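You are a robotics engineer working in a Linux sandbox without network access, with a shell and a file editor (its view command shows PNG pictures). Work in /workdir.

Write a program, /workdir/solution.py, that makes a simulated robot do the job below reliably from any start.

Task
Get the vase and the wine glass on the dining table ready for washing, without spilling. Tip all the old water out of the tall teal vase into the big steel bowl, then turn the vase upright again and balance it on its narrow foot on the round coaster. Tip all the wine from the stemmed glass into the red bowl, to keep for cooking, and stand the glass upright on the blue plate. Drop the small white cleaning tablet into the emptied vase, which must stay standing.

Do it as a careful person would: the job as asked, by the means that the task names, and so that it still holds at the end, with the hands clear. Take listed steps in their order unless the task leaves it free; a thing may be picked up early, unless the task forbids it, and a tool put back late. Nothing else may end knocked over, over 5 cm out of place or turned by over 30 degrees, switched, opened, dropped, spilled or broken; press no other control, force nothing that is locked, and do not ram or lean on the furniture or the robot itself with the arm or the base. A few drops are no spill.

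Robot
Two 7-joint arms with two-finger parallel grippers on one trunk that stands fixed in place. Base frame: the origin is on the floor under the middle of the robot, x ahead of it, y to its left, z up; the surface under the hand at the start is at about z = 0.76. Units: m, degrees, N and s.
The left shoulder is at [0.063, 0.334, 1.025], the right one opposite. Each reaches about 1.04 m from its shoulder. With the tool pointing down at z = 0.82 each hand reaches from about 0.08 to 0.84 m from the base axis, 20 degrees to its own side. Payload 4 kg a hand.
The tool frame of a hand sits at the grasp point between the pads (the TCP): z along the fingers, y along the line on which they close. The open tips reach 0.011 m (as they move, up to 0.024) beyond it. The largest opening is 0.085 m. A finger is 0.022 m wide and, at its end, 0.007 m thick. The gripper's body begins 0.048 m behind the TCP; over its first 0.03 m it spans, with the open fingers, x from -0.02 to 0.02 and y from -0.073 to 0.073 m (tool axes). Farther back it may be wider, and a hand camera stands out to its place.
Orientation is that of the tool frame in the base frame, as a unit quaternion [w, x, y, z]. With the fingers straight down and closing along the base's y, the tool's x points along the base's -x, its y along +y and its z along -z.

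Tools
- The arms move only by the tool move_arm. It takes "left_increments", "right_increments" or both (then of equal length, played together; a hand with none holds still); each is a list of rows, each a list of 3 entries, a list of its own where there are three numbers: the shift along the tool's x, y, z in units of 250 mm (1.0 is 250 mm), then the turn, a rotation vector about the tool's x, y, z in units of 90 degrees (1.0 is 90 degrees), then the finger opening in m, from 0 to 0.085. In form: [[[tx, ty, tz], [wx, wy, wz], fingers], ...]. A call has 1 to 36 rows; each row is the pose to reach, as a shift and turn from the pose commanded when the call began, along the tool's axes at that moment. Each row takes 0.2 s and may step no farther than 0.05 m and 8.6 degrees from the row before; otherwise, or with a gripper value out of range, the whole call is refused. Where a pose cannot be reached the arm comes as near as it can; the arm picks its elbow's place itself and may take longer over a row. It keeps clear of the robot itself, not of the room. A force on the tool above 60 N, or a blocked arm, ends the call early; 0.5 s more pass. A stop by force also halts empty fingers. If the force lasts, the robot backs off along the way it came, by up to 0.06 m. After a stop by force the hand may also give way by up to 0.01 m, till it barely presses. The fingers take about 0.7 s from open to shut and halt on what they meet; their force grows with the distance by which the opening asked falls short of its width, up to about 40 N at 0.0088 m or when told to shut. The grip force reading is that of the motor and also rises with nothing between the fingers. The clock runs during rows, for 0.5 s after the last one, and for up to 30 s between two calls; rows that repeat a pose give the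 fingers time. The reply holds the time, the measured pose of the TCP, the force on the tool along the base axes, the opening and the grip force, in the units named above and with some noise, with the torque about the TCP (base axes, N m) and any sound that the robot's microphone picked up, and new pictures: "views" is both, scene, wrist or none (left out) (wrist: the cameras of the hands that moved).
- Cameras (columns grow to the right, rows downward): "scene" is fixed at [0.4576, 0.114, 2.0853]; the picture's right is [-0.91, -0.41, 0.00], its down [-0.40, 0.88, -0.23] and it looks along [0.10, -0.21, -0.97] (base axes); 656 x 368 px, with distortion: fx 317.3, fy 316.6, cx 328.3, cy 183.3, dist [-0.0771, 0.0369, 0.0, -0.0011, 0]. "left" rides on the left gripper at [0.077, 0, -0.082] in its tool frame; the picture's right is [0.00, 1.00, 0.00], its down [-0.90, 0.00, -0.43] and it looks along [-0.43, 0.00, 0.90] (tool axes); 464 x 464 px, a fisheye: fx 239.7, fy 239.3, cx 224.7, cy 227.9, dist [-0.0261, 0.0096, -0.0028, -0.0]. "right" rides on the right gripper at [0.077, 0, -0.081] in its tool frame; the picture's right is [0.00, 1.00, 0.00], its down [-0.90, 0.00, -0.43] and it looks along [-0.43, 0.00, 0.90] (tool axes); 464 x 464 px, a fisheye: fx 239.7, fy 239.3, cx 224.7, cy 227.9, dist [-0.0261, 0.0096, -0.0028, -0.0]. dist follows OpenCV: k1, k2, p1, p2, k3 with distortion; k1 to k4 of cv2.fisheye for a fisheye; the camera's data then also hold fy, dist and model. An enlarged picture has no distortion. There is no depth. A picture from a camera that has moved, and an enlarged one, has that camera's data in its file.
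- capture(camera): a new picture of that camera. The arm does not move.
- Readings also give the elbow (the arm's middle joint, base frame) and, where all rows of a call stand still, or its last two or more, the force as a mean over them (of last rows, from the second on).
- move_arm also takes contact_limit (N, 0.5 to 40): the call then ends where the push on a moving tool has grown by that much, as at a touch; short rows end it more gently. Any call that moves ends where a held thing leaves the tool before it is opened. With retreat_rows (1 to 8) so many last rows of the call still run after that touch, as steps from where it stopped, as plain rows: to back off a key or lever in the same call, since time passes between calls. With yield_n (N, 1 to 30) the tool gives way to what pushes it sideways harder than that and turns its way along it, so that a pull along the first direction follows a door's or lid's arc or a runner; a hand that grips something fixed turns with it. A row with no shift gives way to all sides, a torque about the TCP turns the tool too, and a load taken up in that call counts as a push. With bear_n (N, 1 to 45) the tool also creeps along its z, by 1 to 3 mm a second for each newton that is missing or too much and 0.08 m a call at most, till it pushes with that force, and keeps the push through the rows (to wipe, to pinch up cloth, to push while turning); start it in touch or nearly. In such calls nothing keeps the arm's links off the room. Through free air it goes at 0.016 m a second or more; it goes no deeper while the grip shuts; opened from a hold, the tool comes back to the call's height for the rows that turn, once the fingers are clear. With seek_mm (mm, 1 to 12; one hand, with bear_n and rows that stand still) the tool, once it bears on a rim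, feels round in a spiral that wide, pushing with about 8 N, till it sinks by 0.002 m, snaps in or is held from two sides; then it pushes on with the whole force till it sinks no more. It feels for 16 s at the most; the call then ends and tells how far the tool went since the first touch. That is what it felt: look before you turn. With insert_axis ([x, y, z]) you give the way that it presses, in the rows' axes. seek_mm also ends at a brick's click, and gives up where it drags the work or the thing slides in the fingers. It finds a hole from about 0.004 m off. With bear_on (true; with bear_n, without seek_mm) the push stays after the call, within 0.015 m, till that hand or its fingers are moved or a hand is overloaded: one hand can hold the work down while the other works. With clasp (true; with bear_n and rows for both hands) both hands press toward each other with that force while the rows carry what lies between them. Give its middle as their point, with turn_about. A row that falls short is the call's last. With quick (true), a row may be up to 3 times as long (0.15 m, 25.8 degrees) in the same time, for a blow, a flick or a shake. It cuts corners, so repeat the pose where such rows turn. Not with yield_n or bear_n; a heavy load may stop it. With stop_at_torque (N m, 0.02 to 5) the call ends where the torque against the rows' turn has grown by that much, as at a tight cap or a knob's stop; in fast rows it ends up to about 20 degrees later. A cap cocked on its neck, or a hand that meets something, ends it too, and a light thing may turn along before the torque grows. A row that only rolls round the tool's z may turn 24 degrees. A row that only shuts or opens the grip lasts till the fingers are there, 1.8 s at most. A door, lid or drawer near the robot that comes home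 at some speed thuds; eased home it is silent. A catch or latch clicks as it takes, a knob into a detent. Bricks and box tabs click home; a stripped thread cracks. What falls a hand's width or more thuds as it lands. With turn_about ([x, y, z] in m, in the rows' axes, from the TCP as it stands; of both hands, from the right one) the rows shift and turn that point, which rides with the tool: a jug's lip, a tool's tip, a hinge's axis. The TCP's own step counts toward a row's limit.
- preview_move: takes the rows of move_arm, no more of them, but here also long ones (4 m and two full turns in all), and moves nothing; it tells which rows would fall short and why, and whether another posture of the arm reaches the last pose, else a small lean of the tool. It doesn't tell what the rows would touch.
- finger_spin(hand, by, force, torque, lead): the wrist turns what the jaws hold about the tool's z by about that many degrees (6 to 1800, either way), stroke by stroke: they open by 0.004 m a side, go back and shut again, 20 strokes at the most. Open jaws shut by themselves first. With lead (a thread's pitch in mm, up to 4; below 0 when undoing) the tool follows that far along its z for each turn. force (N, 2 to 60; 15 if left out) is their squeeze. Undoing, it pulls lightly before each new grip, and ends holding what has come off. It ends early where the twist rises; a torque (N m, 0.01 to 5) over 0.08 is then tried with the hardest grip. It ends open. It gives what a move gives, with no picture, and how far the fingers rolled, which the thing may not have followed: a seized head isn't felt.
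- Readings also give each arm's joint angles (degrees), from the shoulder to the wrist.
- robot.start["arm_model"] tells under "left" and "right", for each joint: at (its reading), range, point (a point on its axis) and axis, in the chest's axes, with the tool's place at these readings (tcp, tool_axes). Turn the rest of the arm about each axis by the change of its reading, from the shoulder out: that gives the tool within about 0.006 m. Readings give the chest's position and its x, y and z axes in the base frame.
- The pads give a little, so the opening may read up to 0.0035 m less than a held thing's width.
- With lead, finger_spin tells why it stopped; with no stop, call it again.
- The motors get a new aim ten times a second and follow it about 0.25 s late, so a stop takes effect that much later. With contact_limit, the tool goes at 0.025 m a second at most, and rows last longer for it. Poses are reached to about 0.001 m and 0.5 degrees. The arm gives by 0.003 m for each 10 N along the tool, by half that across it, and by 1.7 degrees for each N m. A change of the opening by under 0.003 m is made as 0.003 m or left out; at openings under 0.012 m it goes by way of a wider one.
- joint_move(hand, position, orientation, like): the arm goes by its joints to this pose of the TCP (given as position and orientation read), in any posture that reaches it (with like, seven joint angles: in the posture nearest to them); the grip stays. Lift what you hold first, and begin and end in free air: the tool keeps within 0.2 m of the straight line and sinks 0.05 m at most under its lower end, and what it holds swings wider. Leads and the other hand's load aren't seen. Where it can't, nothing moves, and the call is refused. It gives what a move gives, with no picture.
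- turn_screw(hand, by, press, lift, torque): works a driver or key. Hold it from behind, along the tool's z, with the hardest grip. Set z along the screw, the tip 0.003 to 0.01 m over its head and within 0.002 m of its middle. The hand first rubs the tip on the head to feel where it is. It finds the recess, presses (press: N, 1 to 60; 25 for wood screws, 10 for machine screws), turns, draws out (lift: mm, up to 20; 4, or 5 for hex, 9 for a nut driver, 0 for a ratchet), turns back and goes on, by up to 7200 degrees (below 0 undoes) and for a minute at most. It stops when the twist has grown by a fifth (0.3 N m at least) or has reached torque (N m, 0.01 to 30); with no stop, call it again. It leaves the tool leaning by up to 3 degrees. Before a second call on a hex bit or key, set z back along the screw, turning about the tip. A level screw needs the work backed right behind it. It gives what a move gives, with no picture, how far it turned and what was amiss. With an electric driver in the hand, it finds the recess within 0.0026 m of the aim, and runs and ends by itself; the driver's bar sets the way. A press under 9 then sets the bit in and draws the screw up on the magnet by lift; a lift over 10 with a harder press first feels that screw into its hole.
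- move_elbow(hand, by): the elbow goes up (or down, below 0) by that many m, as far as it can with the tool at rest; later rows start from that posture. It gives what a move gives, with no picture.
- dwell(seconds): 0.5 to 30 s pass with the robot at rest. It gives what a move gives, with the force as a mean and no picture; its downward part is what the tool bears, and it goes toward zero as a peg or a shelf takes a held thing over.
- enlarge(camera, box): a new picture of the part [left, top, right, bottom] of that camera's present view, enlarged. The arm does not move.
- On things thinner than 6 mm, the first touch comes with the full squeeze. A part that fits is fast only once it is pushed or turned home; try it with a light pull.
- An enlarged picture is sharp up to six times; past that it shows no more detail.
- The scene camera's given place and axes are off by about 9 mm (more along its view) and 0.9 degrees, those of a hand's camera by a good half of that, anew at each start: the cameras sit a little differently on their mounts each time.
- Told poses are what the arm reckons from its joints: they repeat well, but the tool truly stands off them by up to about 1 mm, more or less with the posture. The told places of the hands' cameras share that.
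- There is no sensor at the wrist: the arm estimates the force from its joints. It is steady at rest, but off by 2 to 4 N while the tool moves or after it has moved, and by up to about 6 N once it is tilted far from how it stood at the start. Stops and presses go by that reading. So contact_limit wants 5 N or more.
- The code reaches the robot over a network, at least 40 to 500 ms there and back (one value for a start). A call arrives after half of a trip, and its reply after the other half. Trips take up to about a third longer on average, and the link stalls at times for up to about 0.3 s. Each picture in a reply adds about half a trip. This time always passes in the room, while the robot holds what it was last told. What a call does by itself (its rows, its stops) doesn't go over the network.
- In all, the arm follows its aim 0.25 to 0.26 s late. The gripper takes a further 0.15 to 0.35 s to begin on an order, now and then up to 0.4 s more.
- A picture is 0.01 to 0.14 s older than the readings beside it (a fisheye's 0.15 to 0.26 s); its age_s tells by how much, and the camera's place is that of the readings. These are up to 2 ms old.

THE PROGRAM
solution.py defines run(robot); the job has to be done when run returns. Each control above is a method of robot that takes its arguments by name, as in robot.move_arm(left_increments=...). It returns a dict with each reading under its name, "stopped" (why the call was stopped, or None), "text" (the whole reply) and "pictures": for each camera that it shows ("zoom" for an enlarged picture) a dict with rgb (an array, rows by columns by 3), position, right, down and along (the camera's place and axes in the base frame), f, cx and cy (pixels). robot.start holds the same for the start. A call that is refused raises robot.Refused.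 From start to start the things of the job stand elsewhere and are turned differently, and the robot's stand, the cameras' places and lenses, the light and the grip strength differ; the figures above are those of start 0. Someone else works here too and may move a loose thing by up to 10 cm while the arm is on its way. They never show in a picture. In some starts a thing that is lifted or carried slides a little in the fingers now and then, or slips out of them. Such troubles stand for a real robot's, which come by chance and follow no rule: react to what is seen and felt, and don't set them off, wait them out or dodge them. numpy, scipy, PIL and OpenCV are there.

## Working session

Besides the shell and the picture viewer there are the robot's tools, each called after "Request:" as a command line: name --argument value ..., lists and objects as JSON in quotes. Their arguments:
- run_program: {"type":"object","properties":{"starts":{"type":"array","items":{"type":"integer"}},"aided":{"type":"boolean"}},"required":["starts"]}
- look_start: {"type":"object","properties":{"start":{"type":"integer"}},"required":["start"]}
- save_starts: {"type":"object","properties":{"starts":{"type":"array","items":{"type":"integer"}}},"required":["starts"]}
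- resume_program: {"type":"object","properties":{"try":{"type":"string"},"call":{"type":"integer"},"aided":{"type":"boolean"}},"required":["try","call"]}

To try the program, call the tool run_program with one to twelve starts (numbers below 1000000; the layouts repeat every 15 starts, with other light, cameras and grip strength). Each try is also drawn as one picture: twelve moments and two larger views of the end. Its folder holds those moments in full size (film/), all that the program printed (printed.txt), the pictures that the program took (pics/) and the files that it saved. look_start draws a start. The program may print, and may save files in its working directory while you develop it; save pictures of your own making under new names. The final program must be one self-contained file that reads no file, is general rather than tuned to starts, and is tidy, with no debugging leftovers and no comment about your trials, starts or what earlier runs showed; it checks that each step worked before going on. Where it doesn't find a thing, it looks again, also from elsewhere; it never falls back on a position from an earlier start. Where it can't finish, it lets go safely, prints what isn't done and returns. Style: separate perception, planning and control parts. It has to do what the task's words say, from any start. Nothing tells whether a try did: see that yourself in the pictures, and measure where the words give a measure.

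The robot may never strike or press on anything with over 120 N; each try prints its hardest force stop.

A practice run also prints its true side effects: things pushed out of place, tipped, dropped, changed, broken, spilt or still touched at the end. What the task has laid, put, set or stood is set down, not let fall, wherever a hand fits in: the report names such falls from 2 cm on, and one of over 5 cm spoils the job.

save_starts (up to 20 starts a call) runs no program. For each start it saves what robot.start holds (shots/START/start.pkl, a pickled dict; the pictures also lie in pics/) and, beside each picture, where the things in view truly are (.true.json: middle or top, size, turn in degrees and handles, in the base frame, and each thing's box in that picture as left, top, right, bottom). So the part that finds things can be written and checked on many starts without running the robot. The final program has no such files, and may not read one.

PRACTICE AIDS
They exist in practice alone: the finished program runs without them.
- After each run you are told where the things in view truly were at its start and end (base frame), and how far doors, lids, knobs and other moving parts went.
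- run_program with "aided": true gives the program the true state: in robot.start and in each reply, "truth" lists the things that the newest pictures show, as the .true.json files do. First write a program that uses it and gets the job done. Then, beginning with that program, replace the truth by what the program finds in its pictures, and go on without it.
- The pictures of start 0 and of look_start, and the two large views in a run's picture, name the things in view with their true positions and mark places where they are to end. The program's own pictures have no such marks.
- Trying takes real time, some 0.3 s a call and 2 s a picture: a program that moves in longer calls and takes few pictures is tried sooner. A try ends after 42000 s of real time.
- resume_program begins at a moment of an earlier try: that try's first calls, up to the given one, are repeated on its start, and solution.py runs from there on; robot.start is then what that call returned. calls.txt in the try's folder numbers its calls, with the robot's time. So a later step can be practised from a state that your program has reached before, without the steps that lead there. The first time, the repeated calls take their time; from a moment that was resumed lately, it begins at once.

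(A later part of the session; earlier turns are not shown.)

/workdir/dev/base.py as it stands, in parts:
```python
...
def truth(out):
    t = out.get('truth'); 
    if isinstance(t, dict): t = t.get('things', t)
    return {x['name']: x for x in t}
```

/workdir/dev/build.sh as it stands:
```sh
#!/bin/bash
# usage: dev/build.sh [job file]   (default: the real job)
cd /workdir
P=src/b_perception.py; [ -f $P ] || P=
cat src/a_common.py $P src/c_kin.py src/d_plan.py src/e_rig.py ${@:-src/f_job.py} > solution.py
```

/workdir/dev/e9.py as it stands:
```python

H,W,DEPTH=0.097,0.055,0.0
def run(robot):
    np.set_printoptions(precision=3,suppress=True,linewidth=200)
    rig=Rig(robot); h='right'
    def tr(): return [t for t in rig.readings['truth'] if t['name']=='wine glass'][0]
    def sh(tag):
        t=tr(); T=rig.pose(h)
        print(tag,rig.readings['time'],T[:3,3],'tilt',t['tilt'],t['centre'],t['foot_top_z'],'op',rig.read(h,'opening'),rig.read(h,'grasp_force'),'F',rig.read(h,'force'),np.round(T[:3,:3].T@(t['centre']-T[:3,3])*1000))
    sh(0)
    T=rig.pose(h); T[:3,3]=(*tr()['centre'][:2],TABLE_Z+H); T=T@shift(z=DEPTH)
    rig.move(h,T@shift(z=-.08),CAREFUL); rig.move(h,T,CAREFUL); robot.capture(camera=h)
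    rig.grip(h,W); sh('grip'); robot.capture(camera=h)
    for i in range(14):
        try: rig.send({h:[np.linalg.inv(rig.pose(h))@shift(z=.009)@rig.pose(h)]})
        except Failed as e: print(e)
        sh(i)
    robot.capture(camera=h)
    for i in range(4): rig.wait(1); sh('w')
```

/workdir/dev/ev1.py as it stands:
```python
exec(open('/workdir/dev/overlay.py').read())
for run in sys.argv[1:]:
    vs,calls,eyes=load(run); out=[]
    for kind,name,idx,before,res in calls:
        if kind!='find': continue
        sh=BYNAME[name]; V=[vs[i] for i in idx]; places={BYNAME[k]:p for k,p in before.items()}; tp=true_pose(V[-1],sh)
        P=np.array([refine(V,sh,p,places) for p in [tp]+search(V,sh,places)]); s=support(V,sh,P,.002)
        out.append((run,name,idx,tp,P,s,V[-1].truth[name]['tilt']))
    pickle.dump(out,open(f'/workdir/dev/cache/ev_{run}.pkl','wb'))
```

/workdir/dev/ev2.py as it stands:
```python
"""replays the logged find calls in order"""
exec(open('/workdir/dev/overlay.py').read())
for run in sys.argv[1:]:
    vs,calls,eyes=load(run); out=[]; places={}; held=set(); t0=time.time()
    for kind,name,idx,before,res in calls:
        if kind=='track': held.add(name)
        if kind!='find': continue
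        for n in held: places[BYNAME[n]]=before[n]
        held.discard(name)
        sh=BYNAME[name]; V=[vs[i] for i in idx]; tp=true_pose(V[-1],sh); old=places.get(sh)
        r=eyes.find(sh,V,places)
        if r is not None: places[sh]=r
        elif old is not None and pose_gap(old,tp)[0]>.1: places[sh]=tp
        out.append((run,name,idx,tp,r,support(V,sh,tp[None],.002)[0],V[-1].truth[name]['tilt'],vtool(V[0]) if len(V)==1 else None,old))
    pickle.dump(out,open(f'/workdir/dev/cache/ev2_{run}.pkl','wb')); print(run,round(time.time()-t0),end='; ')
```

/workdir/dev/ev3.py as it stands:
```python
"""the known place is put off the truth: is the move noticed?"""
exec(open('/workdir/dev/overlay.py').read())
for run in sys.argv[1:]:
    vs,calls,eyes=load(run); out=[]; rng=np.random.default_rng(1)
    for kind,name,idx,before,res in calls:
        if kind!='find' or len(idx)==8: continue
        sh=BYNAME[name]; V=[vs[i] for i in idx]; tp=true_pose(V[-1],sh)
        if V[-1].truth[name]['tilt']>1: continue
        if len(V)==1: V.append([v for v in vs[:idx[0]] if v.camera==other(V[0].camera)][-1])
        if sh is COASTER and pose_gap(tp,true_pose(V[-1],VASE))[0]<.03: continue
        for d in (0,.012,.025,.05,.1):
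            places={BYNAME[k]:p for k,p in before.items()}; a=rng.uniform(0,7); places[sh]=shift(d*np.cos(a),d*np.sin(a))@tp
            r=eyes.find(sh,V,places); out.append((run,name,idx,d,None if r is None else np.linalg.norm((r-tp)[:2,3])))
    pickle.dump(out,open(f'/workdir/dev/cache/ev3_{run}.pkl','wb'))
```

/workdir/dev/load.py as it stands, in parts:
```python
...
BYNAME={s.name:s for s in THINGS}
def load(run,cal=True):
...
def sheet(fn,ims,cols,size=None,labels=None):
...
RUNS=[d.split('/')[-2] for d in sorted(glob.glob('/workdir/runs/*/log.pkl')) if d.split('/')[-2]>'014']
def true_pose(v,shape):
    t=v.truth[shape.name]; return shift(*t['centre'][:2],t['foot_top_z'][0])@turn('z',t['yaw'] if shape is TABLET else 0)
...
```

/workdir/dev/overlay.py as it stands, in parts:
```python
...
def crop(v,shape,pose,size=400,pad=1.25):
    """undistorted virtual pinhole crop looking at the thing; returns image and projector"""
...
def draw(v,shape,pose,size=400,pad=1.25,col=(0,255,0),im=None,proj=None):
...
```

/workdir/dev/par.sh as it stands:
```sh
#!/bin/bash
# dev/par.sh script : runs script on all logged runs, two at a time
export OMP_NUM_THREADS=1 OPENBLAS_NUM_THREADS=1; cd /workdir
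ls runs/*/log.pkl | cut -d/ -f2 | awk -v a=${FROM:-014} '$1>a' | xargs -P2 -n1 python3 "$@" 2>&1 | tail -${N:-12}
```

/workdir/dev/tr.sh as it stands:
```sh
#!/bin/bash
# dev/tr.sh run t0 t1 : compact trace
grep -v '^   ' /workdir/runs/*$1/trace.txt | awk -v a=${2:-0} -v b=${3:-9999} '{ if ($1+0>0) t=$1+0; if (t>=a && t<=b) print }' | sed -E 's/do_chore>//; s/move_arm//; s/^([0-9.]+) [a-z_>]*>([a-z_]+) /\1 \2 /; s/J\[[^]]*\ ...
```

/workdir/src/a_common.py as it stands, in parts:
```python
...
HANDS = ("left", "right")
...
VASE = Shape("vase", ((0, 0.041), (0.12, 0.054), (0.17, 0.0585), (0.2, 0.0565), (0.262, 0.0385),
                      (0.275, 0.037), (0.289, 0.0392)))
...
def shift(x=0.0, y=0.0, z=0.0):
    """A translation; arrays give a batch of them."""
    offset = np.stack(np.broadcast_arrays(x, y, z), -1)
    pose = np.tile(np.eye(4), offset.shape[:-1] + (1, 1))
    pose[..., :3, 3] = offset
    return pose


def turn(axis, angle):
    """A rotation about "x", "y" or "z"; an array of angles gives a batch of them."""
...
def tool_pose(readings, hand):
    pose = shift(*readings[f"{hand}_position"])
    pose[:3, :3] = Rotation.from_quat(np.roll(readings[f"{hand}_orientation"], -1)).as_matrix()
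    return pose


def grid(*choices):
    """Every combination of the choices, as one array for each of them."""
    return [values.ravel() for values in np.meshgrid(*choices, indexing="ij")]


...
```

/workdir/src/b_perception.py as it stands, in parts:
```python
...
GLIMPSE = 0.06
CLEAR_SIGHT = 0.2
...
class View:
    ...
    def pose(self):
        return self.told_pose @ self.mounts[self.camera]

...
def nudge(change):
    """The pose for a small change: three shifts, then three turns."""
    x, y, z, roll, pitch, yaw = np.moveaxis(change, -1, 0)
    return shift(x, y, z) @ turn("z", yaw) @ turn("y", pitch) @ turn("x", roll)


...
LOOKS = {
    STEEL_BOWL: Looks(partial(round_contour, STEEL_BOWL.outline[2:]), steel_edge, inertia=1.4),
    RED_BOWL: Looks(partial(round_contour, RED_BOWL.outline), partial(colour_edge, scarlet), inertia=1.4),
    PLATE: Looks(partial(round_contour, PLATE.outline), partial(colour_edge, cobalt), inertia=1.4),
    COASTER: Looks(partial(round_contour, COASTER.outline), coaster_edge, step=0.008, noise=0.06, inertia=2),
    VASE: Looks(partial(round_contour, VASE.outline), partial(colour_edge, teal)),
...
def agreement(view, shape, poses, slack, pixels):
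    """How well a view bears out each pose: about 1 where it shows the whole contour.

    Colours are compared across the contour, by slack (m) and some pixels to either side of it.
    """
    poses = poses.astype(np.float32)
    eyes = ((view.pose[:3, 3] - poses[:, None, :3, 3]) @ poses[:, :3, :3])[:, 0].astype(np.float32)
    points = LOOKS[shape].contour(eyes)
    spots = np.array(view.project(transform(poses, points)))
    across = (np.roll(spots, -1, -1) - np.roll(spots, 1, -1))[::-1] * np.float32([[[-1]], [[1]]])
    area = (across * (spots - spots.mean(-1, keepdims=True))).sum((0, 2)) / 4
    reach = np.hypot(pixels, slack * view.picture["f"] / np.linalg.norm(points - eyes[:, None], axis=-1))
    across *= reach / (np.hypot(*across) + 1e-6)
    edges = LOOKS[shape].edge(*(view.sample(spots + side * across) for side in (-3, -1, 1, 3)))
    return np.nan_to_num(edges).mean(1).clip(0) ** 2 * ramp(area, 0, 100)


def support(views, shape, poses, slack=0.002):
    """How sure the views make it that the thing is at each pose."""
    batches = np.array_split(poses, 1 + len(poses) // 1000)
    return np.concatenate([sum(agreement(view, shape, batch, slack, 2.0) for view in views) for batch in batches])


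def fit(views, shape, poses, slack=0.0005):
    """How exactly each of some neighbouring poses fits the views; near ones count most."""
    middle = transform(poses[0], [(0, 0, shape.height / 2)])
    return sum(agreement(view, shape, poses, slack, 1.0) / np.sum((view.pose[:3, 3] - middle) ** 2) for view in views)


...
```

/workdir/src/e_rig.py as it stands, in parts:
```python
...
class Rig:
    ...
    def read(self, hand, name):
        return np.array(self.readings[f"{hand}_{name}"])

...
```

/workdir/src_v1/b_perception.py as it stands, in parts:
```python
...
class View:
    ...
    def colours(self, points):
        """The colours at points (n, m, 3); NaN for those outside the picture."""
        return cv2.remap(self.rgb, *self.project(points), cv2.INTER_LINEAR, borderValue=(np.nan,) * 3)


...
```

```bash
cd /workdir && cat >> src/b_perception.py <<'E'

    def track(self, shape, views, guess, tool):
        """The pose of a held thing, which may have slid and swivelled between the pads, or None."""
        x, z, pitch = grid(np.arange(-0.03, 0.013, 0.006), np.arange(-0.012, 0.013, 0.006), np.arange(-24, 25, 3))
        poses = tool @ shift(x, 0, z) @ turn("y", pitch) @ np.linalg.inv(tool) @ guess
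        changes = np.transpose(grid(*[(0, -size, size) for size in (0.003, 0.001, 0.003)], 0, (0, -2, 2), (0, -1, 1)))
        results = [guess, poses[support(views, shape, poses, 0.004).argmax()]]
        for scale, i in itertools.product(np.geomspace(1, 0.1, 8), range(2)):
            poses = tool @ nudge(scale * changes) @ np.linalg.inv(tool) @ results[i]
            results[i] = poses[fit(views, shape, poses, 0.003 * scale, evenly=True).argmax()]
        scores = support(views, shape, np.array(results)) * (1.1, 1)
        return results[scores.argmax()] if scores.max() > CLEAR_SIGHT else None
E
python3 - <<'E'
s=open('/workdir/src/b_perception.py').read()
s=s.replace('def fit(views, shape, poses, slack=0.0005):','def fit(views, shape, poses, slack=0.0005, evenly=False):').replace("/ np.sum((view.pose[:3, 3] - middle) ** 2) for","/ np.sum((view.pose[:3, 3] - middle) ** 2) ** (POW if evenly else 1) for")
open('/workdir/src/b_perception.py','w').write(s)
E
cat > dev/ev4.py <<'E'
exec(open('/workdir/dev/overlay.py').read())
POW=float(os.environ.get('POW',.5))
for run in sys.argv[1:]:
    vs,calls,eyes=load(run); out={}; ims=[]; lab=[]
    for kind,name,idx,guess,res in calls:
        if kind!='track': continue
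        sh=BYNAME[name]; V=[vs[i] for i in idx]; t=V[-1].truth[name]; rd=V[0].readings
        T=min((tool_pose(rd,h) for h in HANDS),key=lambda T:np.linalg.norm((guess@shift(z=sh.height)-T)[:3,3])); t0=time.time()
        r=eyes.track(sh,V,guess,T); dt=time.time()-t0
        if r is None: out.setdefault(name,[]).append(f'{idx[0]}:None'); continue
        e=T[:3,:3].T@((r@shift(z=sh.height/2))[:3,3]-t['centre'])*1000
        out.setdefault(name,[]).append(f"{idx[0]}:({e[0]:.0f},{e[1]:.0f},{e[2]:.0f}) {np.degrees(np.arccos(r[2,2])):.1f}/{t['tilt']} s{support(V,sh,r[None])[0]:.1f}|")
    for k,v in out.items(): print(k[:4],run[9:].ljust(2),*v)
E
N=30 dev/par.sh dev/ev4.py | sort
```

```text
vase 0  13:(-0,2,5) 2.2/0 s0.6| 16:(-18,-0,-8) 4.1/0 s1.0| 19:(-0,1,1) 49.8/50 s0.9| 21:(-20,-1,-11) 4.9/1 s0.9| 24:(1,1,-2) 1.5/1 s1.3|
vase 1  13:(-0,-3,-2) 1.3/0 s1.2| 16:(-0,1,-4) 1.6/2 s1.1| 19:(-0,2,3) 51.2/51 s0.8| 21:(0,0,-2) 2.9/3 s1.2| 24:(-0,-2,-2) 3.4/3 s1.2|
vase 12 13:(-2,-0,4) 3.6/0 s0.7| 16:(-1,1,4) 2.3/1 s0.6| 19:(0,1,-2) 48.7/49 s1.1| 21:(-1,-0,3) 2.0/1 s0.6| 24:(-1,1,4) 2.5/1 s0.6|
vase 13 13:(0,1,-6) 1.6/0 s0.7| 16:(0,-1,-3) 0.7/1 s0.8| 19:(-0,-0,-2) 49.6/49 s0.9| 21:(0,-2,-2) 1.9/1 s0.9| 24:(0,4,0) 1.4/1 s1.1|
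vase 2  13:(-2,3,1) 1.1/0 s0.8| 16:(-22,1,-10) 6.7/0 s0.7| 19:(-0,-0,-0) 49.6/49 s0.9| 21:(-21,-0,-10) 7.6/1 s0.6| 24:(-0,1,8) 3.3/1 s0.4|
vase 3  13:(-0,-2,-1) 1.2/0 s1.0| 16:(-1,0,-1) 0.1/0 s1.0| 19:(-1,1,2) 49.6/49 s1.0| 21:(-1,-0,-1) 0.3/1 s1.0| 24:(-1,0,1) 0.3/1 s1.3|
vase 4  13:(-1,2,5) 2.8/0 s0.6| 16:(-1,-1,7) 2.7/1 s0.7| 19:(-1,0,3) 48.9/49 s1.0| 21:(-1,1,6) 4.0/1 s0.8| 24:(-0,1,1) 4.4/4 s1.0| 38:(-1,-0,1) 1.2/0 s0.9| 41:(-1,-0,-0) 1.0/0 s1.0|
vase 40 13:(-0,2,-0) 1.4/0 s0.6| 16:(-0,1,-3) 0.7/0 s0.9| 19:(-1,-1,-2) 50.2/50 s1.0| 21:(-0,-2,-2) 2.3/1 s0.9| 24:(-1,0,-2) 1.5/1 s1.3|
vase 5  13:(-2,1,12) 4.8/1 s0.6| 24:(-1,-1,3) 1.7/0 s0.7| 27:(-21,2,-7) 7.3/0 s0.9| 30:(-0,1,2) 49.5/49 s1.0| 32:(-23,1,-11) 5.1/1 s0.9| 35:(-14,2,-8) 3.0/1 s0.9|
vase 6  13:(-2,0,0) 0.7/0 s0.6| 16:(-0,-1,0) 3.7/4 s1.1| 19:(0,-0,0) 50.6/50 s1.0| 21:(0,-2,-1) 3.4/3 s1.1| 24:(0,0,-1) 3.7/4 s1.0| 38:(-0,1,4) 2.8/1 s0.8| 41:(-0,0,2) 1.8/0 s0.9|
wine 0  35:(-1,1,-0) 0.7/0 s0.8| 38:(10,1,6) 11.3/1 s0.3| 41:(-0,-1,2) 51.3/50 s0.3| 43:(-0,1,4) 6.5/1 s0.2| 46:(4,-0,-2) 0.9/1 s0.4|
wine 1  35:(-1,-1,-4) 2.7/0 s0.6| 46:(-2,2,-4) 2.3/0 s0.6| 49:(-11,6,4) 2.5/3 s0.4| 52:(-9,1,-4) 51.4/47 s0.4| 54:(4,5,20) 26.1/4 s0.3| 57:(20,4,-1) 17.2/4 s0.3|
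wine 12 35:(-1,-0,-4) 0.9/0 s0.6| 38:(-1,1,-0) 4.3/0 s0.4| 41:(-1,1,-3) 49.9/50 s0.3| 43:(-1,-0,-2) 2.6/0 s0.2| 46:(-1,0,-2) 2.2/0 s0.5|
wine 13 35:(-0,0,-3) 2.4/0 s0.4| 38:(-0,-2,3) 6.0/0 s0.3| 41:(-0,-1,-3) 51.7/50 s0.3| 43:(-1,1,-2) 3.3/0 s0.2| 46:(1,1,2) 6.7/0 s0.5|
wine 2  35:(-0,-1,1) 4.1/0 s0.5| 38:(-0,-2,12) 12.7/0 s0.2| 41:(1,1,5) 49.6/50 s0.2| 43:(0,-0,-1) 4.1/0 s0.2| 46:(4,-0,-3) 0.4/0 s0.4|
wine 3  35:(0,1,-0) 1.6/0 s0.6| 38:(0,2,-1) 2.2/0 s0.3| 41:(2,1,2) 48.2/50 s0.2| 43:(4,2,-1) 2.8/1 s0.2| 46:(-0,1,-1) 1.9/0 s0.4|
wine 4  52:(-0,0,1) 2.5/0 s0.4| 55:(-1,-0,-2) 0.6/0 s0.3| 58:None 60:(-1,-2,3) 5.7/3 s0.3| 63:(-1,-3,-2) 1.8/3 s0.4|
wine 40 35:(-1,2,-1) 2.1/0 s0.7| 38:(-1,1,0) 5.4/1 s0.3| 41:None 43:(-2,3,-5) 0.9/0 s0.3| 46:(-0,1,-9) 7.9/0 s0.6|
wine 5  46:(0,2,-0) 2.7/0 s0.5| 57:(-27,2,0) 13.4/1 s0.8|
wine 6  52:(-1,0,-2) 0.7/0 s0.6| 55:(-0,1,1) 2.1/0 s0.3| 58:(0,2,-8) 49.3/50 s0.2| 60:(1,2,4) 1.8/3 s0.2| 63:(4,-3,-0) 3.0/2 s0.5|
```

```bash
cd /workdir && for r in 015_start4 015_start6 015_start1 015_start0 015_start5; do echo == $r; grep 'in hand' runs/$r/trace.txt | grep -v joint_move | sed -E 's/^([0-9.]+) [a-z_>]*>([a-z_]+) [a-z_]+ [a-z]* ?(\[[^]]*\])?.*(op [0-9.]+ [0-9.]+).*\| /\1 \2 \3 \4 /' | python3 -c "
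import sys,re
prev=None;pl=None
for l in sys.stdin:
    v=[float(x) for x in re.findall(r'-?\d+\.?',l.split('in hand')[1])]
    if prev and max(abs(a-b) for a,b in zip(v,prev))>2.5 and 'pick_up' not in l and 'recover' not in l: print('  ',pl.strip()[:130]); print('->',l.strip()[:130])
    prev=v;pl=l
"; done; sed -i 's/^H,W,DEPTH=.*/H,W,DEPTH=0.106,0.045,0.0/' dev/e9.py && dev/build.sh dev/e9.py
```

```text
== 015_start4
   45.9 pick_up [0.524 0.041 1.054] op 0.0775 21.6 tilt 0 in hand [-129.   -0.   -1.]
-> 53.1 carry [ 0.486 -0.043  1.073] op 0.0775 21.6 tilt 1 in hand [-130.    2.   -4.]
   126.1 park [0.42 0.41 1.29] op 0.0853 0.1 tilt 1 in hand [-129.   -0.   -5.]
-> 133.3 carry [ 0.665 -0.036  1.197] op 0.0769 22.4 tilt 4 in hand [-135.   -0.    0.]
== 015_start6
   39.9 pick_up [0.377 0.241 1.061] op 0.0771 0.1 tilt 0 in hand [-156.   -0.   -2.]
-> 44.4 carry [0.453 0.007 1.068] op 0.0771 28.5 tilt 3 in hand [-154.   -0.    8.]
== 015_start1
   41.7 pick_up [0.673 0.238 1.056] op 0.0777 29.4 tilt 0 in hand [-151.    1.   -3.]
-> 47.6 carry [0.531 0.074 1.188] op 0.0771 29.3 tilt 2 in hand [-155.    1.    3.]
   170.7 pick_up [ 0.577 -0.305  0.901] op 0.0753 16.8 tilt 0 in hand [-25.  -0.   7.]
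-> 173.4 carry [ 0.577 -0.305  0.99 ] op 0.0687 0.1 tilt 2 in hand [-130.   -9.   32.]
== 015_start0
   99.4 do_chore>empty>tip_out dwell  twist 0.33 | tilt 120 in hand [-128.    0.   -3.]
-> 106.9 tip_out [ 0.458 -0.053  0.933] op 0.078 39.9 tilt 1 in hand [-129.   -1.   -7.]
== 015_start5
   42.7 pick_up [0.66  0.128 1.055] op 0.0795 38.0 tilt 1 in hand [-150.    3.   -2.]
-> 45.4 carry [0.659 0.128 1.133] op 0.0563 0.1 tilt 0 in hand [-228.    3.   -0.]
   94.3 pick_up [0.661 0.125 1.053] op 0.0789 38.1 tilt 0 in hand [-128.    1.   -1.]
-> 100.3 carry [0.671 0.014 1.193] op 0.0789 37.7 tilt 0 in hand [-130.    1.   -4.]
   221.5 pick_up [ 0.402 -0.309  0.9  ] op 0.0745 21.9 tilt 0 in hand [-25.  -0.   6.]
-> 224.3 carry [ 0.402 -0.309  0.998] op 0.0684 0.2 tilt 1 in hand [-139.  -23.   33.]
   259.8 pick_up [ 0.377 -0.303  0.901] op 0.0739 22.8 tilt 1 in hand [-25.   1.   5.]
-> 262.4 carry [ 0.376 -0.303  0.98 ] op 0.0693 0.0 tilt 28 in hand [-102.  -18.   89.]
```

Request:
resume_program --try "015_start5" --call 98 --aided true

```text
start 5: the program ran to its end; ended at 237 s after 24 calls; force stops 0; side effects: wine glass is still touched; picture: runs/019_start5/film.png
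truly, at the start (base frame, m): tall vase middle [0.657, 0.128, 0.905], turned -87.0 degrees; steel mixing bowl middle [0.733, -0.167, 0.822], turned 88.0 degrees; coaster middle [0.497, -0.188, 0.763], turned -9.0 degrees; wine glass middle [0.402, -0.309, 0.855], turned 78.0 degrees; popcorn bowl middle [0.691, -0.55, 0.806], turned -26.0 degrees; waffle plate middle [0.41, -0.486, 0.773], turned -171.0 degrees; dishwasher tablet middle [0.526, 0.098, 0.768], turned 61.0 degrees
truly, at the end (base frame, m): tall vase middle [0.491, -0.189, 0.912], turned -19.0 degrees; steel mixing bowl middle [0.733, -0.167, 0.822], turned 88.0 degrees; coaster middle [0.497, -0.189, 0.763], turned -9.0 degrees; wine glass middle [0.402, -0.308, 0.981], turned 78.0 degrees; popcorn bowl middle [0.691, -0.55, 0.806], turned -26.0 degrees; waffle plate middle [0.41, -0.486, 0.773], turned -171.0 degrees; dishwasher tablet middle [0.526, 0.098, 0.768], turned 61.0 degrees
 [0.402, -0.309, 0.855] [0.76, 0.95] op 0.0853 0.1 F [0.9 1.2 1.4] [-26.   0.  91.]
grip 217.9 [ 0.402 -0.309  0.866] tilt 0 [0.402, -0.309, 0.855] [0.76, 0.95] op 0.0667 38.1 F [-1.5  0.1 -0.4] [-11.  -0.   3.]
0 219.0 [ 0.402 -0.309  0.875] tilt 0 [0.402, -0.309, 0.864] [0.769, 0.959] op 0.0667 37.6 F [-1.2  0.5 -3. ] [-10.  -0.   3.]
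1 219.8 [ 0.402 -0.309  0.884] tilt 0 [0.402, -0.309, 0.873] [0.778, 0.968] op 0.0667 37.9 F [ 1.2 -0.6 -3.9] [-10.  -0.   3.]
2 220.6 [ 0.402 -0.309  0.893] tilt 0 [0.402, -0.309, 0.881] [0.786, 0.976] op 0.0667 38.1 F [-0.9  1.4 -4. ] [-11.  -0.   3.]
3 221.5 [ 0.402 -0.309  0.902] tilt 0 [0.402, -0.308, 0.891] [0.796, 0.986] op 0.0664 37.8 F [ 0.9 -0.3 -5. ] [-11.  -1.   3.]
4 222.3 [ 0.402 -0.309  0.911] tilt 0 [0.402, -0.309, 0.9] [0.805, 0.995] op 0.0664 38.3 F [-0.3 -0.3 -4.2] [-11.  -0.   2.]
5 223.2 [ 0.402 -0.309  0.92 ] tilt 0 [0.402, -0.308, 0.909] [0.814, 1.004] op 0.0664 37.5 F [ 1.5  0.4 -4.4] [-11.  -1.   4.]
6 224.0 [ 0.402 -0.309  0.929] tilt 0 [0.402, -0.308, 0.918] [0.823, 1.013] op 0.0664 38.4 F [-0.5  1.3 -3.8] [-10.  -1.   3.]
7 224.8 [ 0.403 -0.309  0.938] tilt 0 [0.402, -0.308, 0.926] [0.831, 1.021] op 0.0664 37.7 F [-1.3  1.7 -3.5] [-11.  -1.   4.]
8 225.7 [ 0.403 -0.309  0.947] tilt 0 [0.402, -0.308, 0.936] [0.841, 1.031] op 0.0664 37.8 F [ 1.1 -1.6 -3.2] [-11.  -1.   3.]
9 226.5 [ 0.403 -0.309  0.955] tilt 0 [0.403, -0.308, 0.944] [0.849, 1.039] op 0.0664 37.9 F [-0.9 -0.8 -3.5] [-11.   0.   4.]
10 227.3 [ 0.403 -0.308  0.965] tilt 0 [0.403, -0.308, 0.954] [0.859, 1.049] op 0.0664 37.7 F [ 1.7 -0.7 -6.9] [-11.  -0.   3.]
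11 228.2 [ 0.403 -0.309  0.973] tilt 0 [0.403, -0.308, 0.962] [0.867, 1.057] op 0.0664 37.5 F [-0.4  0.2 -3.9] [-11.   0.   4.]
12 229.0 [ 0.403 -0.308  0.983] tilt 0 [0.403, -0.308, 0.972] [0.877, 1.067] op 0.0664 37.7 F [ 1.7 -0.4 -2. ] [-10.   0.   3.]
13 229.9 [ 0.403 -0.309  0.992] tilt 0 [0.402, -0.308, 0.981] [0.886, 1.076] op 0.0664 37.8 F [ 0.6 -1.8 -2.4] [-10.  -1.   3.]
w 231.7 [ 0.403 -0.309  0.992] tilt 0 [0.402, -0.308, 0.981] [0.886, 1.076] op 0.0664 37.8 F [ 0.7 -1.9 -2.4] [-10.  -1.   3.]
w 233.4 [ 0.403 -0.309  0.992] tilt 0 [0.402, -0.308, 0.981] [0.885, 1.076] op 0.0664 37.4 F [ 0.6 -1.9 -2.4] [-10.  -1.   3.]
w 235.0 [ 0.403 -0.309  0.992] tilt 0 [0.402, -0.308, 0.981] [0.885, 1.076] op 0.0664 37.8 F [ 0.7 -1.9 -2.3] [-10.  -1.   3.]
w 236.7 [ 0.403 -0.309  0.992] tilt 0 [0.402, -0.308, 0.981] [0.885, 1.076] op 0.0664 37.4 F [ 0.7 -1.9 -2.4] [-10.  -1.   3.]
```

```bash
cd /workdir && python3 - <<'E'
exec(open('dev/overlay.py').read())
POW=.5
ims=[];lab=[]
for run,i0 in (('015_start2',16),('015_start5',13),('014_start12',13),('015_start2',38),('015_start0',38),('015_start1',54)):
    vs,calls,eyes=load(run); kind,name,idx,guess,res=[c for c in calls if c[0]=='track' and c[2][0]==i0][0]
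    sh=BYNAME[name]; V=[vs[i] for i in idx]
    T=min((tool_pose(V[0].readings,h) for h in HANDS),key=lambda T:np.linalg.norm((guess@shift(z=sh.height)-T)[:3,3]))
    r=eyes.track(sh,V,guess,T)
    for v in V:
        im,pr=crop(v,sh,guess,320,1.3 if np.linalg.norm(v.pose[:3,3]-T[:3,3])>.2 else 2.2); draw(v,sh,guess,im=im,proj=pr); draw(v,sh,r,im=im,proj=pr,col=(255,0,255))
        ims.append(im); lab.append(f'{run[9:]} {v.index} {support([v],sh,np.array([guess,r])).round(2)}')
sheet('dev/s1.png',ims,6,None,lab)
E
```

```text
(no output)
```

View /workdir/dev/s1.png

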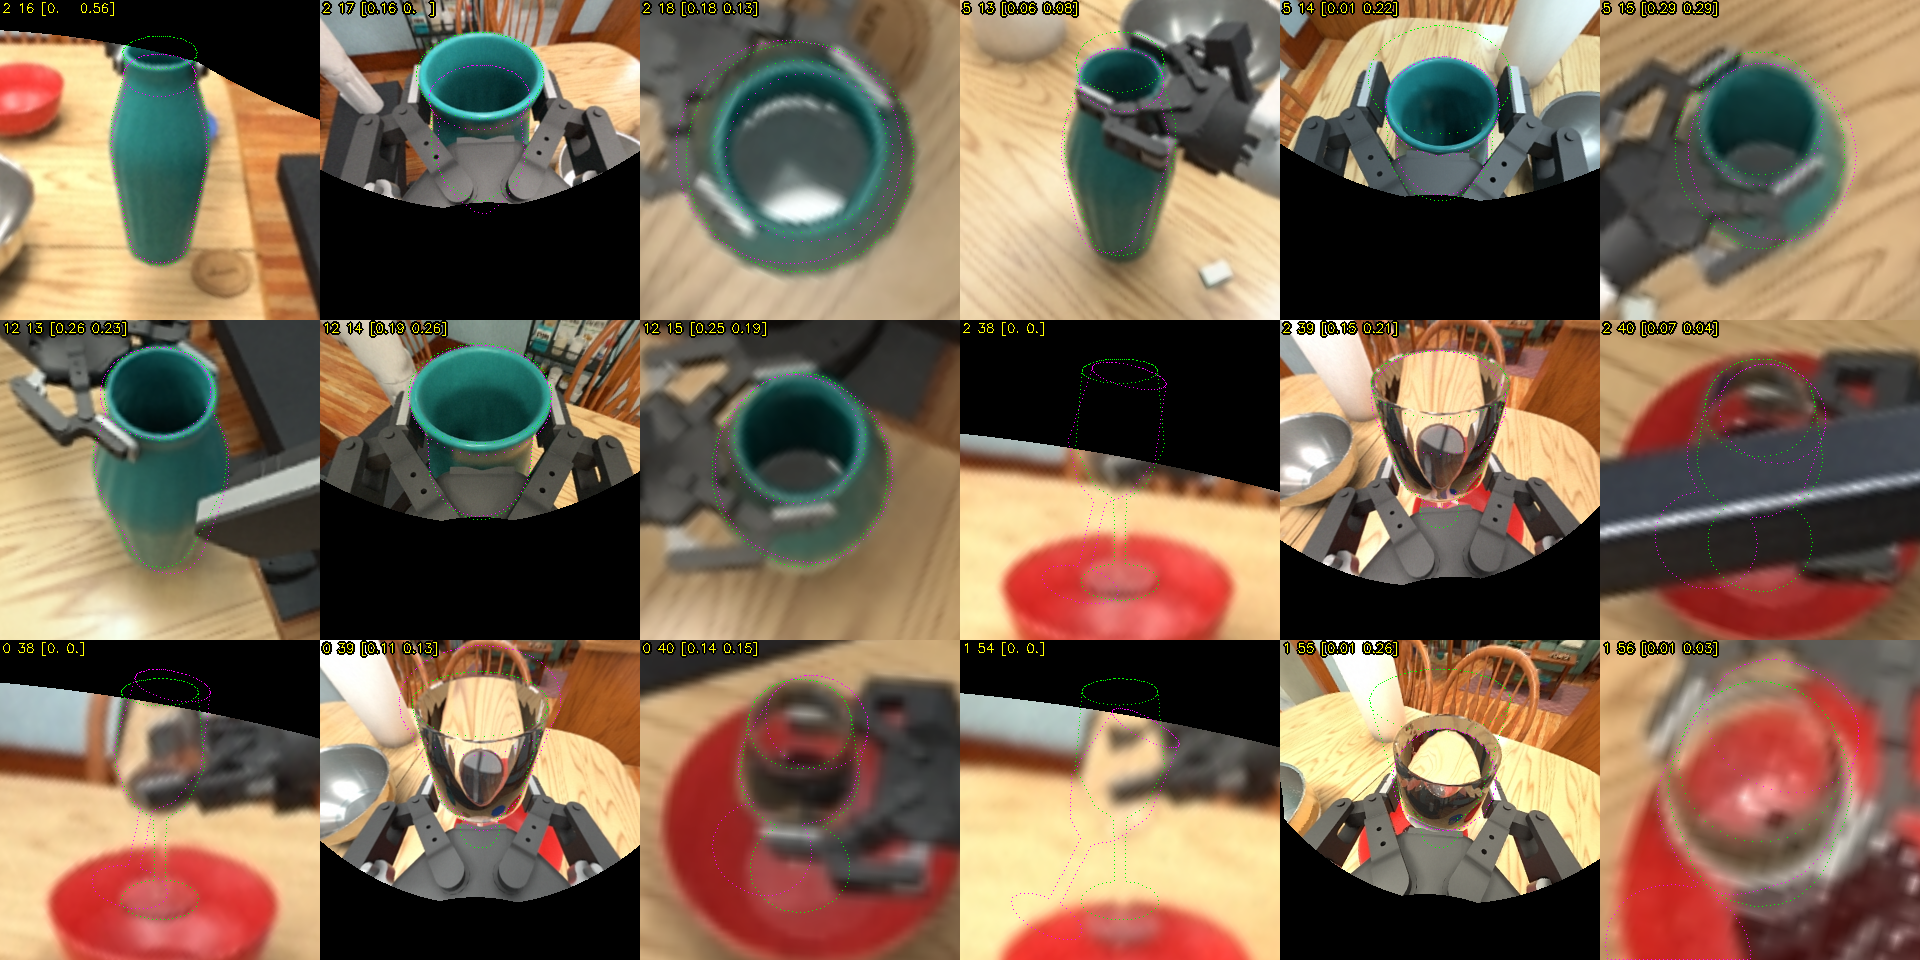

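```bash
cd /workdir && python3 - <<'E'
s=open('/workdir/src/b_perception.py').read()
s=s.replace('area = (across * (spots - spots.mean(-1, keepdims=True))).sum((0, 2)) / 4','area = abs((across * (spots - spots.mean(-1, keepdims=True))).sum((0, 2))) / 4')
s=s[:s.index('    def track(')]+'''    def track(self, shape, views, guess, tool):
        """The pose of a held vessel, which may have slid and swivelled between the pads, or None."""
        def poses(changes):
            slide, pitch, roll = changes.T
            return tool @ turn("y", pitch) @ turn("z", roll) @ np.linalg.inv(tool) @ guess @ shift(z=slide)

        def likelihood(changes):
            return 1 - 0.1 * np.tanh(np.linalg.norm(changes / (0.01, 4, 3), axis=1))

        changes = np.transpose(grid(np.arange(-0.04, 0.018, 0.004), np.arange(-24, 25, 2), 0))
        change = changes[(support(views, shape, poses(changes), 0.003) * likelihood(changes)).argmax()]
        for scale in np.geomspace(1, 0.1, 5):
            changes = change + scale * np.transpose(grid(*[np.arange(-2, 3)] * 3)) * (0.0015, 1, 0.7)
            change = changes[(fit(views, shape, poses(changes), 0.001 + 0.002 * scale, True) * likelihood(changes)).argmax()]
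        pose = poses(change)
        return pose if support(views, shape, pose[None])[0] > GLIMPSE + LOOKS[shape].noise else None
'''
open('/workdir/src/b_perception.py','w').write(s)
E
for p in 0 0.5; do echo POW $p; POW=$p N=30 dev/par.sh dev/ev4.py | sort | sed -E 's/ s[0-9.]+//g'; done
```

```text
POW 0
vase 0  13:(0,1,-1) 0.6/0| 16:(-0,0,-1) 0.7/0| 19:(0,0,0) 49.9/50| 21:(-0,0,-0) 2.1/1| 24:(-0,1,-1) 2.8/1|
vase 1  13:(-1,-5,-2) 2.1/0| 16:(-2,1,-1) 1.4/2| 19:(-2,6,3) 52.6/51| 21:(10,-2,3) 3.3/3| 24:(-2,-2,-2) 2.1/3|
vase 12 13:(-2,-1,-0) 0.6/0| 16:(-2,-1,0) 0.6/1| 19:(-0,0,-1) 48.9/49| 21:(-1,-5,-5) 3.2/1| 24:(-0,-5,-1) 2.0/1|
vase 13 13:(-1,-3,-1) 1.2/0| 16:(-0,-1,-3) 1.7/1| 19:(-0,1,-0) 49.0/49| 21:(-0,-1,-2) 1.8/1| 24:(-0,3,-0) 0.3/1|
vase 2  13:(-1,1,-2) 0.8/0| 16:(-0,-1,-2) 0.9/0| 19:(-0,-1,-0) 49.6/49| 21:(1,-1,-3) 2.0/1| 24:(1,-2,-1) 1.3/1|
vase 3  13:(-0,-2,-2) 1.0/0| 16:(-0,0,-1) 0.4/0| 19:(-0,3,1) 50.6/49| 21:(-1,0,-3) 1.3/1| 24:(-1,-0,-1) 1.0/1|
vase 4  13:(-0,-0,-3) 1.2/0| 16:(-0,0,-2) 1.3/1| 19:(-1,-2,0) 49.6/49| 21:(-1,4,-7) 5.0/1| 24:(-3,4,4) 3.0/4| 38:(-1,-1,0) 0.4/0| 41:(-1,-2,0) 0.7/0|
vase 40 13:(-1,2,4) 2.0/0| 16:(-1,0,-2) 1.4/0| 19:(-1,-1,-1) 50.3/50| 21:(-1,1,-3) 2.0/1| 24:(-1,-0,-3) 2.4/1|
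vase 5  13:(-0,0,-1) 1.3/1| 24:(-1,-1,1) 0.5/0| 27:(-1,1,-1) 1.7/0| 30:(-0,1,2) 48.7/49| 32:(-1,0,-1) 1.1/1| 35:(-2,1,-0) 1.3/1|
vase 6  13:(-1,0,-3) 1.0/0| 16:(0,-1,-0) 3.9/4| 19:(1,-0,0) 50.5/50| 21:(1,-2,-1) 3.2/3| 24:(-0,0,-1) 3.5/4| 38:(1,-1,1) 1.4/1| 41:(0,-1,-0) 1.1/0|
wine 0  35:(-1,1,-3) 6.0/0| 38:(9,-0,-0) 3.4/1| 41:(-1,-1,1) 50.4/50| 43:(2,-1,0) 1.5/1| 46:(1,-0,0) 1.6/1|
wine 1  35:(-1,-0,2) 4.5/0| 46:(1,1,5) 10.4/0| 49:(-1,1,-6) 5.0/3| 52:(-10,2,-7) 51.2/47| 54:None 57:(2,4,-8) 8.7/4|
wine 12 35:(-0,-0,0) 3.1/0| 38:(-2,0,-1) 1.0/0| 41:(-12,-2,-4) 48.4/50| 43:(-2,-0,-1) 1.2/0| 46:(-1,0,-1) 1.6/0|
wine 13 35:(1,-0,-1) 0.7/0| 38:(-0,1,-1) 0.6/0| 41:(1,0,-2) 50.3/50| 43:(-0,-0,-0) 1.9/0| 46:(1,0,0) 2.6/0|
wine 2  35:(-0,1,-4) 7.3/0| 38:(12,0,-6) 4.8/0| 41:(0,-0,-2) 49.9/50| 43:(13,0,-6) 5.4/0| 46:(3,-0,-2) 1.1/0|
wine 3  35:(-0,-1,0) 1.0/0| 38:(0,-1,-0) 0.4/0| 41:(0,-1,-0) 51.4/50| 43:(5,-0,-1) 0.5/1| 46:(0,-1,1) 1.5/0|
wine 4  52:(4,1,-7) 14.6/0| 55:(-0,-1,-1) 2.3/0| 58:(-2,-0,-1) 50.3/50| 60:(5,-1,-5) 2.4/3| 63:(-0,-2,-3) 1.0/3|
wine 40 35:(-0,0,0) 1.5/0| 38:(4,-0,-1) 2.3/1| 41:(1,-0,2) 50.0/50| 43:(1,0,-0) 1.8/0| 46:(1,0,0) 2.4/0|
wine 5  46:(-22,-0,16) 11.5/0| 57:(-43,-2,-1) 10.7/1|
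wine 6  52:(-1,0,-1) 2.0/0| 55:(0,-1,1) 1.3/0| 58:(-0,0,2) 48.9/50| 60:(-1,-0,2) 1.0/3| 63:(0,-0,2) 0.8/2|
POW 0.5
vase 0  13:(0,2,0) 0.6/0| 16:(-0,1,-1) 0.6/0| 19:(0,0,1) 49.8/50| 21:(0,1,-0) 2.1/1| 24:(-0,1,-1) 2.4/1|
vase 1  13:(-1,-3,-1) 1.1/0| 16:(-2,1,-2) 1.1/2| 19:(-2,5,3) 52.2/51| 21:(6,-2,1) 2.6/3| 24:(-1,-1,-3) 1.8/3|
vase 12 13:(-3,-1,7) 3.5/0| 16:(-2,-0,1) 0.4/1| 19:(-0,1,-1) 48.6/49| 21:(-2,-1,1) 0.2/1| 24:(-1,-2,1) 0.4/1|
vase 13 13:(-1,-1,-2) 0.9/0| 16:(-1,0,-0) 1.0/1| 19:(-1,1,-0) 49.0/49| 21:(-0,-1,-2) 1.9/1| 24:(0,2,-0) 0.4/1|
vase 2  13:(-2,0,1) 1.3/0| 16:(-0,-1,1) 0.3/0| 19:(-0,-0,-0) 49.2/49| 21:(0,-1,-1) 1.5/1| 24:(1,-0,1) 0.5/1|
vase 3  13:(-0,-2,-2) 0.9/0| 16:(-0,0,-1) 0.4/0| 19:(0,2,1) 50.2/49| 21:(-1,-0,0) 0.3/1| 24:(-0,-1,1) 0.2/1|
vase 4  13:(-1,-2,7) 3.4/0| 16:(-1,-1,-0) 0.6/1| 19:(-1,-1,1) 49.0/49| 21:(-2,-1,3) 0.7/1| 24:(-2,1,-3) 0.4/4| 38:(-1,-1,0) 0.4/0| 41:(-1,-2,0) 0.9/0|
vase 40 13:(-1,1,4) 2.1/0| 16:(-2,3,3) 1.5/0| 19:(-1,-1,-1) 50.3/50| 21:(-2,3,3) 0.6/1| 24:(-1,0,-3) 2.4/1|
vase 5  13:(-1,0,2) 1.4/1| 24:(-1,-0,1) 0.9/0| 27:(-2,1,2) 0.5/0| 30:(-0,2,2) 48.5/49| 32:(-1,1,0) 0.5/1| 35:(-1,1,-0) 1.2/1|
vase 6  13:(-2,0,-2) 0.6/0| 16:(0,-1,-0) 3.9/4| 19:(1,-0,0) 50.4/50| 21:(1,-1,-3) 2.6/3| 24:(0,2,0) 4.1/4| 38:(-0,-1,2) 1.8/1| 41:(-0,-1,-0) 1.1/0|
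wine 0  35:(-1,1,-1) 2.7/0| 38:(10,-0,-1) 3.2/1| 41:(-1,-1,1) 50.4/50| 43:(1,-1,1) 1.5/1| 46:(0,-1,1) 1.2/1|
wine 1  35:(-1,-0,2) 4.5/0| 46:(1,1,5) 10.4/0| 49:(2,0,-3) 2.1/3| 52:(-11,3,-9) 53.0/47| 54:None 57:(-2,2,-7) 7.5/4|
wine 12 35:(-1,-0,-0) 1.1/0| 38:(-2,0,-1) 1.0/0| 41:(-12,-2,-4) 48.5/50| 43:(-2,-0,-1) 1.2/0| 46:(-0,1,-2) 1.0/0|
wine 13 35:(1,-1,-1) 1.7/0| 38:(-1,1,-1) 0.8/0| 41:(1,0,-2) 50.3/50| 43:(-1,-0,-0) 1.5/0| 46:(0,0,0) 2.5/0|
wine 2  35:(0,1,-3) 3.8/0| 38:(15,0,-6) 3.8/0| 41:(0,-0,-2) 49.9/50| 43:(13,0,-6) 5.4/0| 46:(2,-0,-1) 1.0/0|
wine 3  35:(-0,-1,1) 1.7/0| 38:(0,-1,-0) 0.6/0| 41:(1,-1,-0) 51.3/50| 43:(5,-0,-1) 0.6/1| 46:(-1,0,1) 2.5/0|
wine 4  52:(5,0,-6) 14.1/0| 55:(-0,-1,-1) 0.9/0| 58:(-2,-0,-1) 50.3/50| 60:(7,-2,-6) 3.6/3| 63:(-0,-2,-3) 1.0/3|
wine 40 35:(-1,0,0) 1.5/0| 38:(-1,0,-0) 1.6/1| 41:(1,-0,1) 50.0/50| 43:(0,0,-0) 1.6/0| 46:(1,-0,0) 2.4/0|
wine 5  46:(-28,-1,21) 13.1/0| 57:(-43,-3,3) 8.1/1|
wine 6  52:(-1,0,-1) 2.0/0| 55:(-0,-2,0) 2.1/0| 58:(-0,0,2) 48.9/50| 60:(-1,0,2) 1.0/3| 63:(0,-0,2) 0.7/2|
```

```bash
cd /workdir && cat runs/015_start0/printed.txt | cut -c1-300; W=230 dev/tr.sh 015_start0 235 300 | head -40; ls runs/015_start0; grep -h -o 'hardest[^;]*' -r runs/015_start0/*.txt | head
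```

```text
Starting this step again: stopped in row 4 (left hand): the force on the tool passed its limit at 60 N (the readings are from after the stop); the commanded pose is now the measured one
Starting this step again: the tablet has left the fingers
238.8 travel joint_move left [0.716 0.59 1.462] op 0.0524 0.0 F[1.4 0.3 0.3]
244.4 travel joint_move left [0.443 0.321 1.18 ] op 0.0524 0.1 F[1.6 1.3 0.2]
247.5 travel left [0.443 0.321 0.866] op 0.0524 0.0 F[ 0.1 -0.3 0.2]
251.1 close_in left [0.442 0.321 0.816] op 0.0524 0.1 F[ 0.6 -0.3 0.4]
253.6 close_in left [0.443 0.321 0.785] op 0.0524 0.0 F[1.1 0.8 0.4]
255.3 close_in left [0.444 0.321 0.786] op 0.0524 0.2 F[0.8 0.6 0 ]
257.7 pick_tablet left [0.444 0.321 0.787] op 0.0252 19.3 F[ 1 0.6 -0.1]
 !! stopped in row 4 (left hand): the force on the tool passed its limit at 60 N (the readings are from after the stop)
259.0 pick_tablet left [0.443 0.322 0.798] op 0.0257 0.1 F[1 0.5 0.6]
263.2 travel left [0.442 0.322 1.18 ] op 0.0196 0.0 F[ 2 1.3 -1.8]
268.4 travel joint_move left [ 0.416 -0.102 1.18 ] op 0.0196 0.1 F[ 1 1 -1.1]
269.9 travel left [ 0.418 -0.101 1.16 ] op 0.0196 0.0 F[0.7 1 0.3]
274.2 close_in left [ 0.416 -0.102 1.089] op 0.0196 0.1 F[0.8 0 0.6]
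275.9 close_in left [ 0.416 -0.102 1.089] op 0.0196 0.0 F[0.9 0.1 0.5]
278.2 recover left [ 0.417 -0.101 1.089] op 0.0852 0.1 F[ 1.5 -0.1 -0.1]
279.5 recover right [ 0.42 -0.49 1.29] op 0.0852 0.1 F[ 0.2 -1.6 0.5]
281.4 travel left [ 0.416 -0.102 1.179] op 0.0852 0.1 F[ 1 0.2 -0.9]
286.5 travel joint_move left [0.42 0.41 1.29] op 0.0852 0.0 F[ 1.4 -0.3 -0.8]
290.0 pick_tablet left [0.42 0.41 1.29] op 0.0524 0.1 F[ 1.4 -0.3 -0.8]
299.4 travel joint_move left [0.442 0.321 1.18 ] op 0.0524 0.0 F[0.1 0.6 1.1]
calls.txt
film
film.png
log.pkl
pics
printed.txt
solution.py
trace.txt
```

```bash
cd /workdir && python3 - <<'E'
exec(open('dev/overlay.py').read())
ims=[];lab=[]
for run in RUNS:
    vs,calls,eyes=load(run); v=vs[-4]; T=true_pose(v,VASE); a=np.linspace(-.06,.06,200)
    im=v.colours(np.stack(np.broadcast_arrays(T[0,3]+a,T[1,3]+a[:,None],T[2,3]+.025),-1)); ims.append(im*1.5); t=v.truth['tablet']; lab.append(f"{run[9:]} {((t['centre']-T[:3,3])*1000).round()}")
    print({k:x for k,x in v.readings.items() if 'left' not in k and 'right' not in k and 'chest' not in k})
for run in RUNS:
    vs,calls,eyes=load(run); ims.append(vs[-4].rgb); lab.append('')
sheet('dev/s1.png',ims,10,190,lab)
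E
```

```text
{'stopped': None, 'time': 286.2}
{'stopped': None, 'time': 269.0}
{'stopped': None, 'time': 338.5, 'stops so far': '1, the hardest at 60 N'}
{'stopped': None, 'time': 318.4}
{'stopped': None, 'time': 292.3}
{'stopped': None, 'time': 323.0}
{'stopped': None, 'time': 268.7}
{'stopped': None, 'time': 386.1}
{'stopped': None, 'time': 518.7}
{'stopped': None, 'time': 327.3}
```

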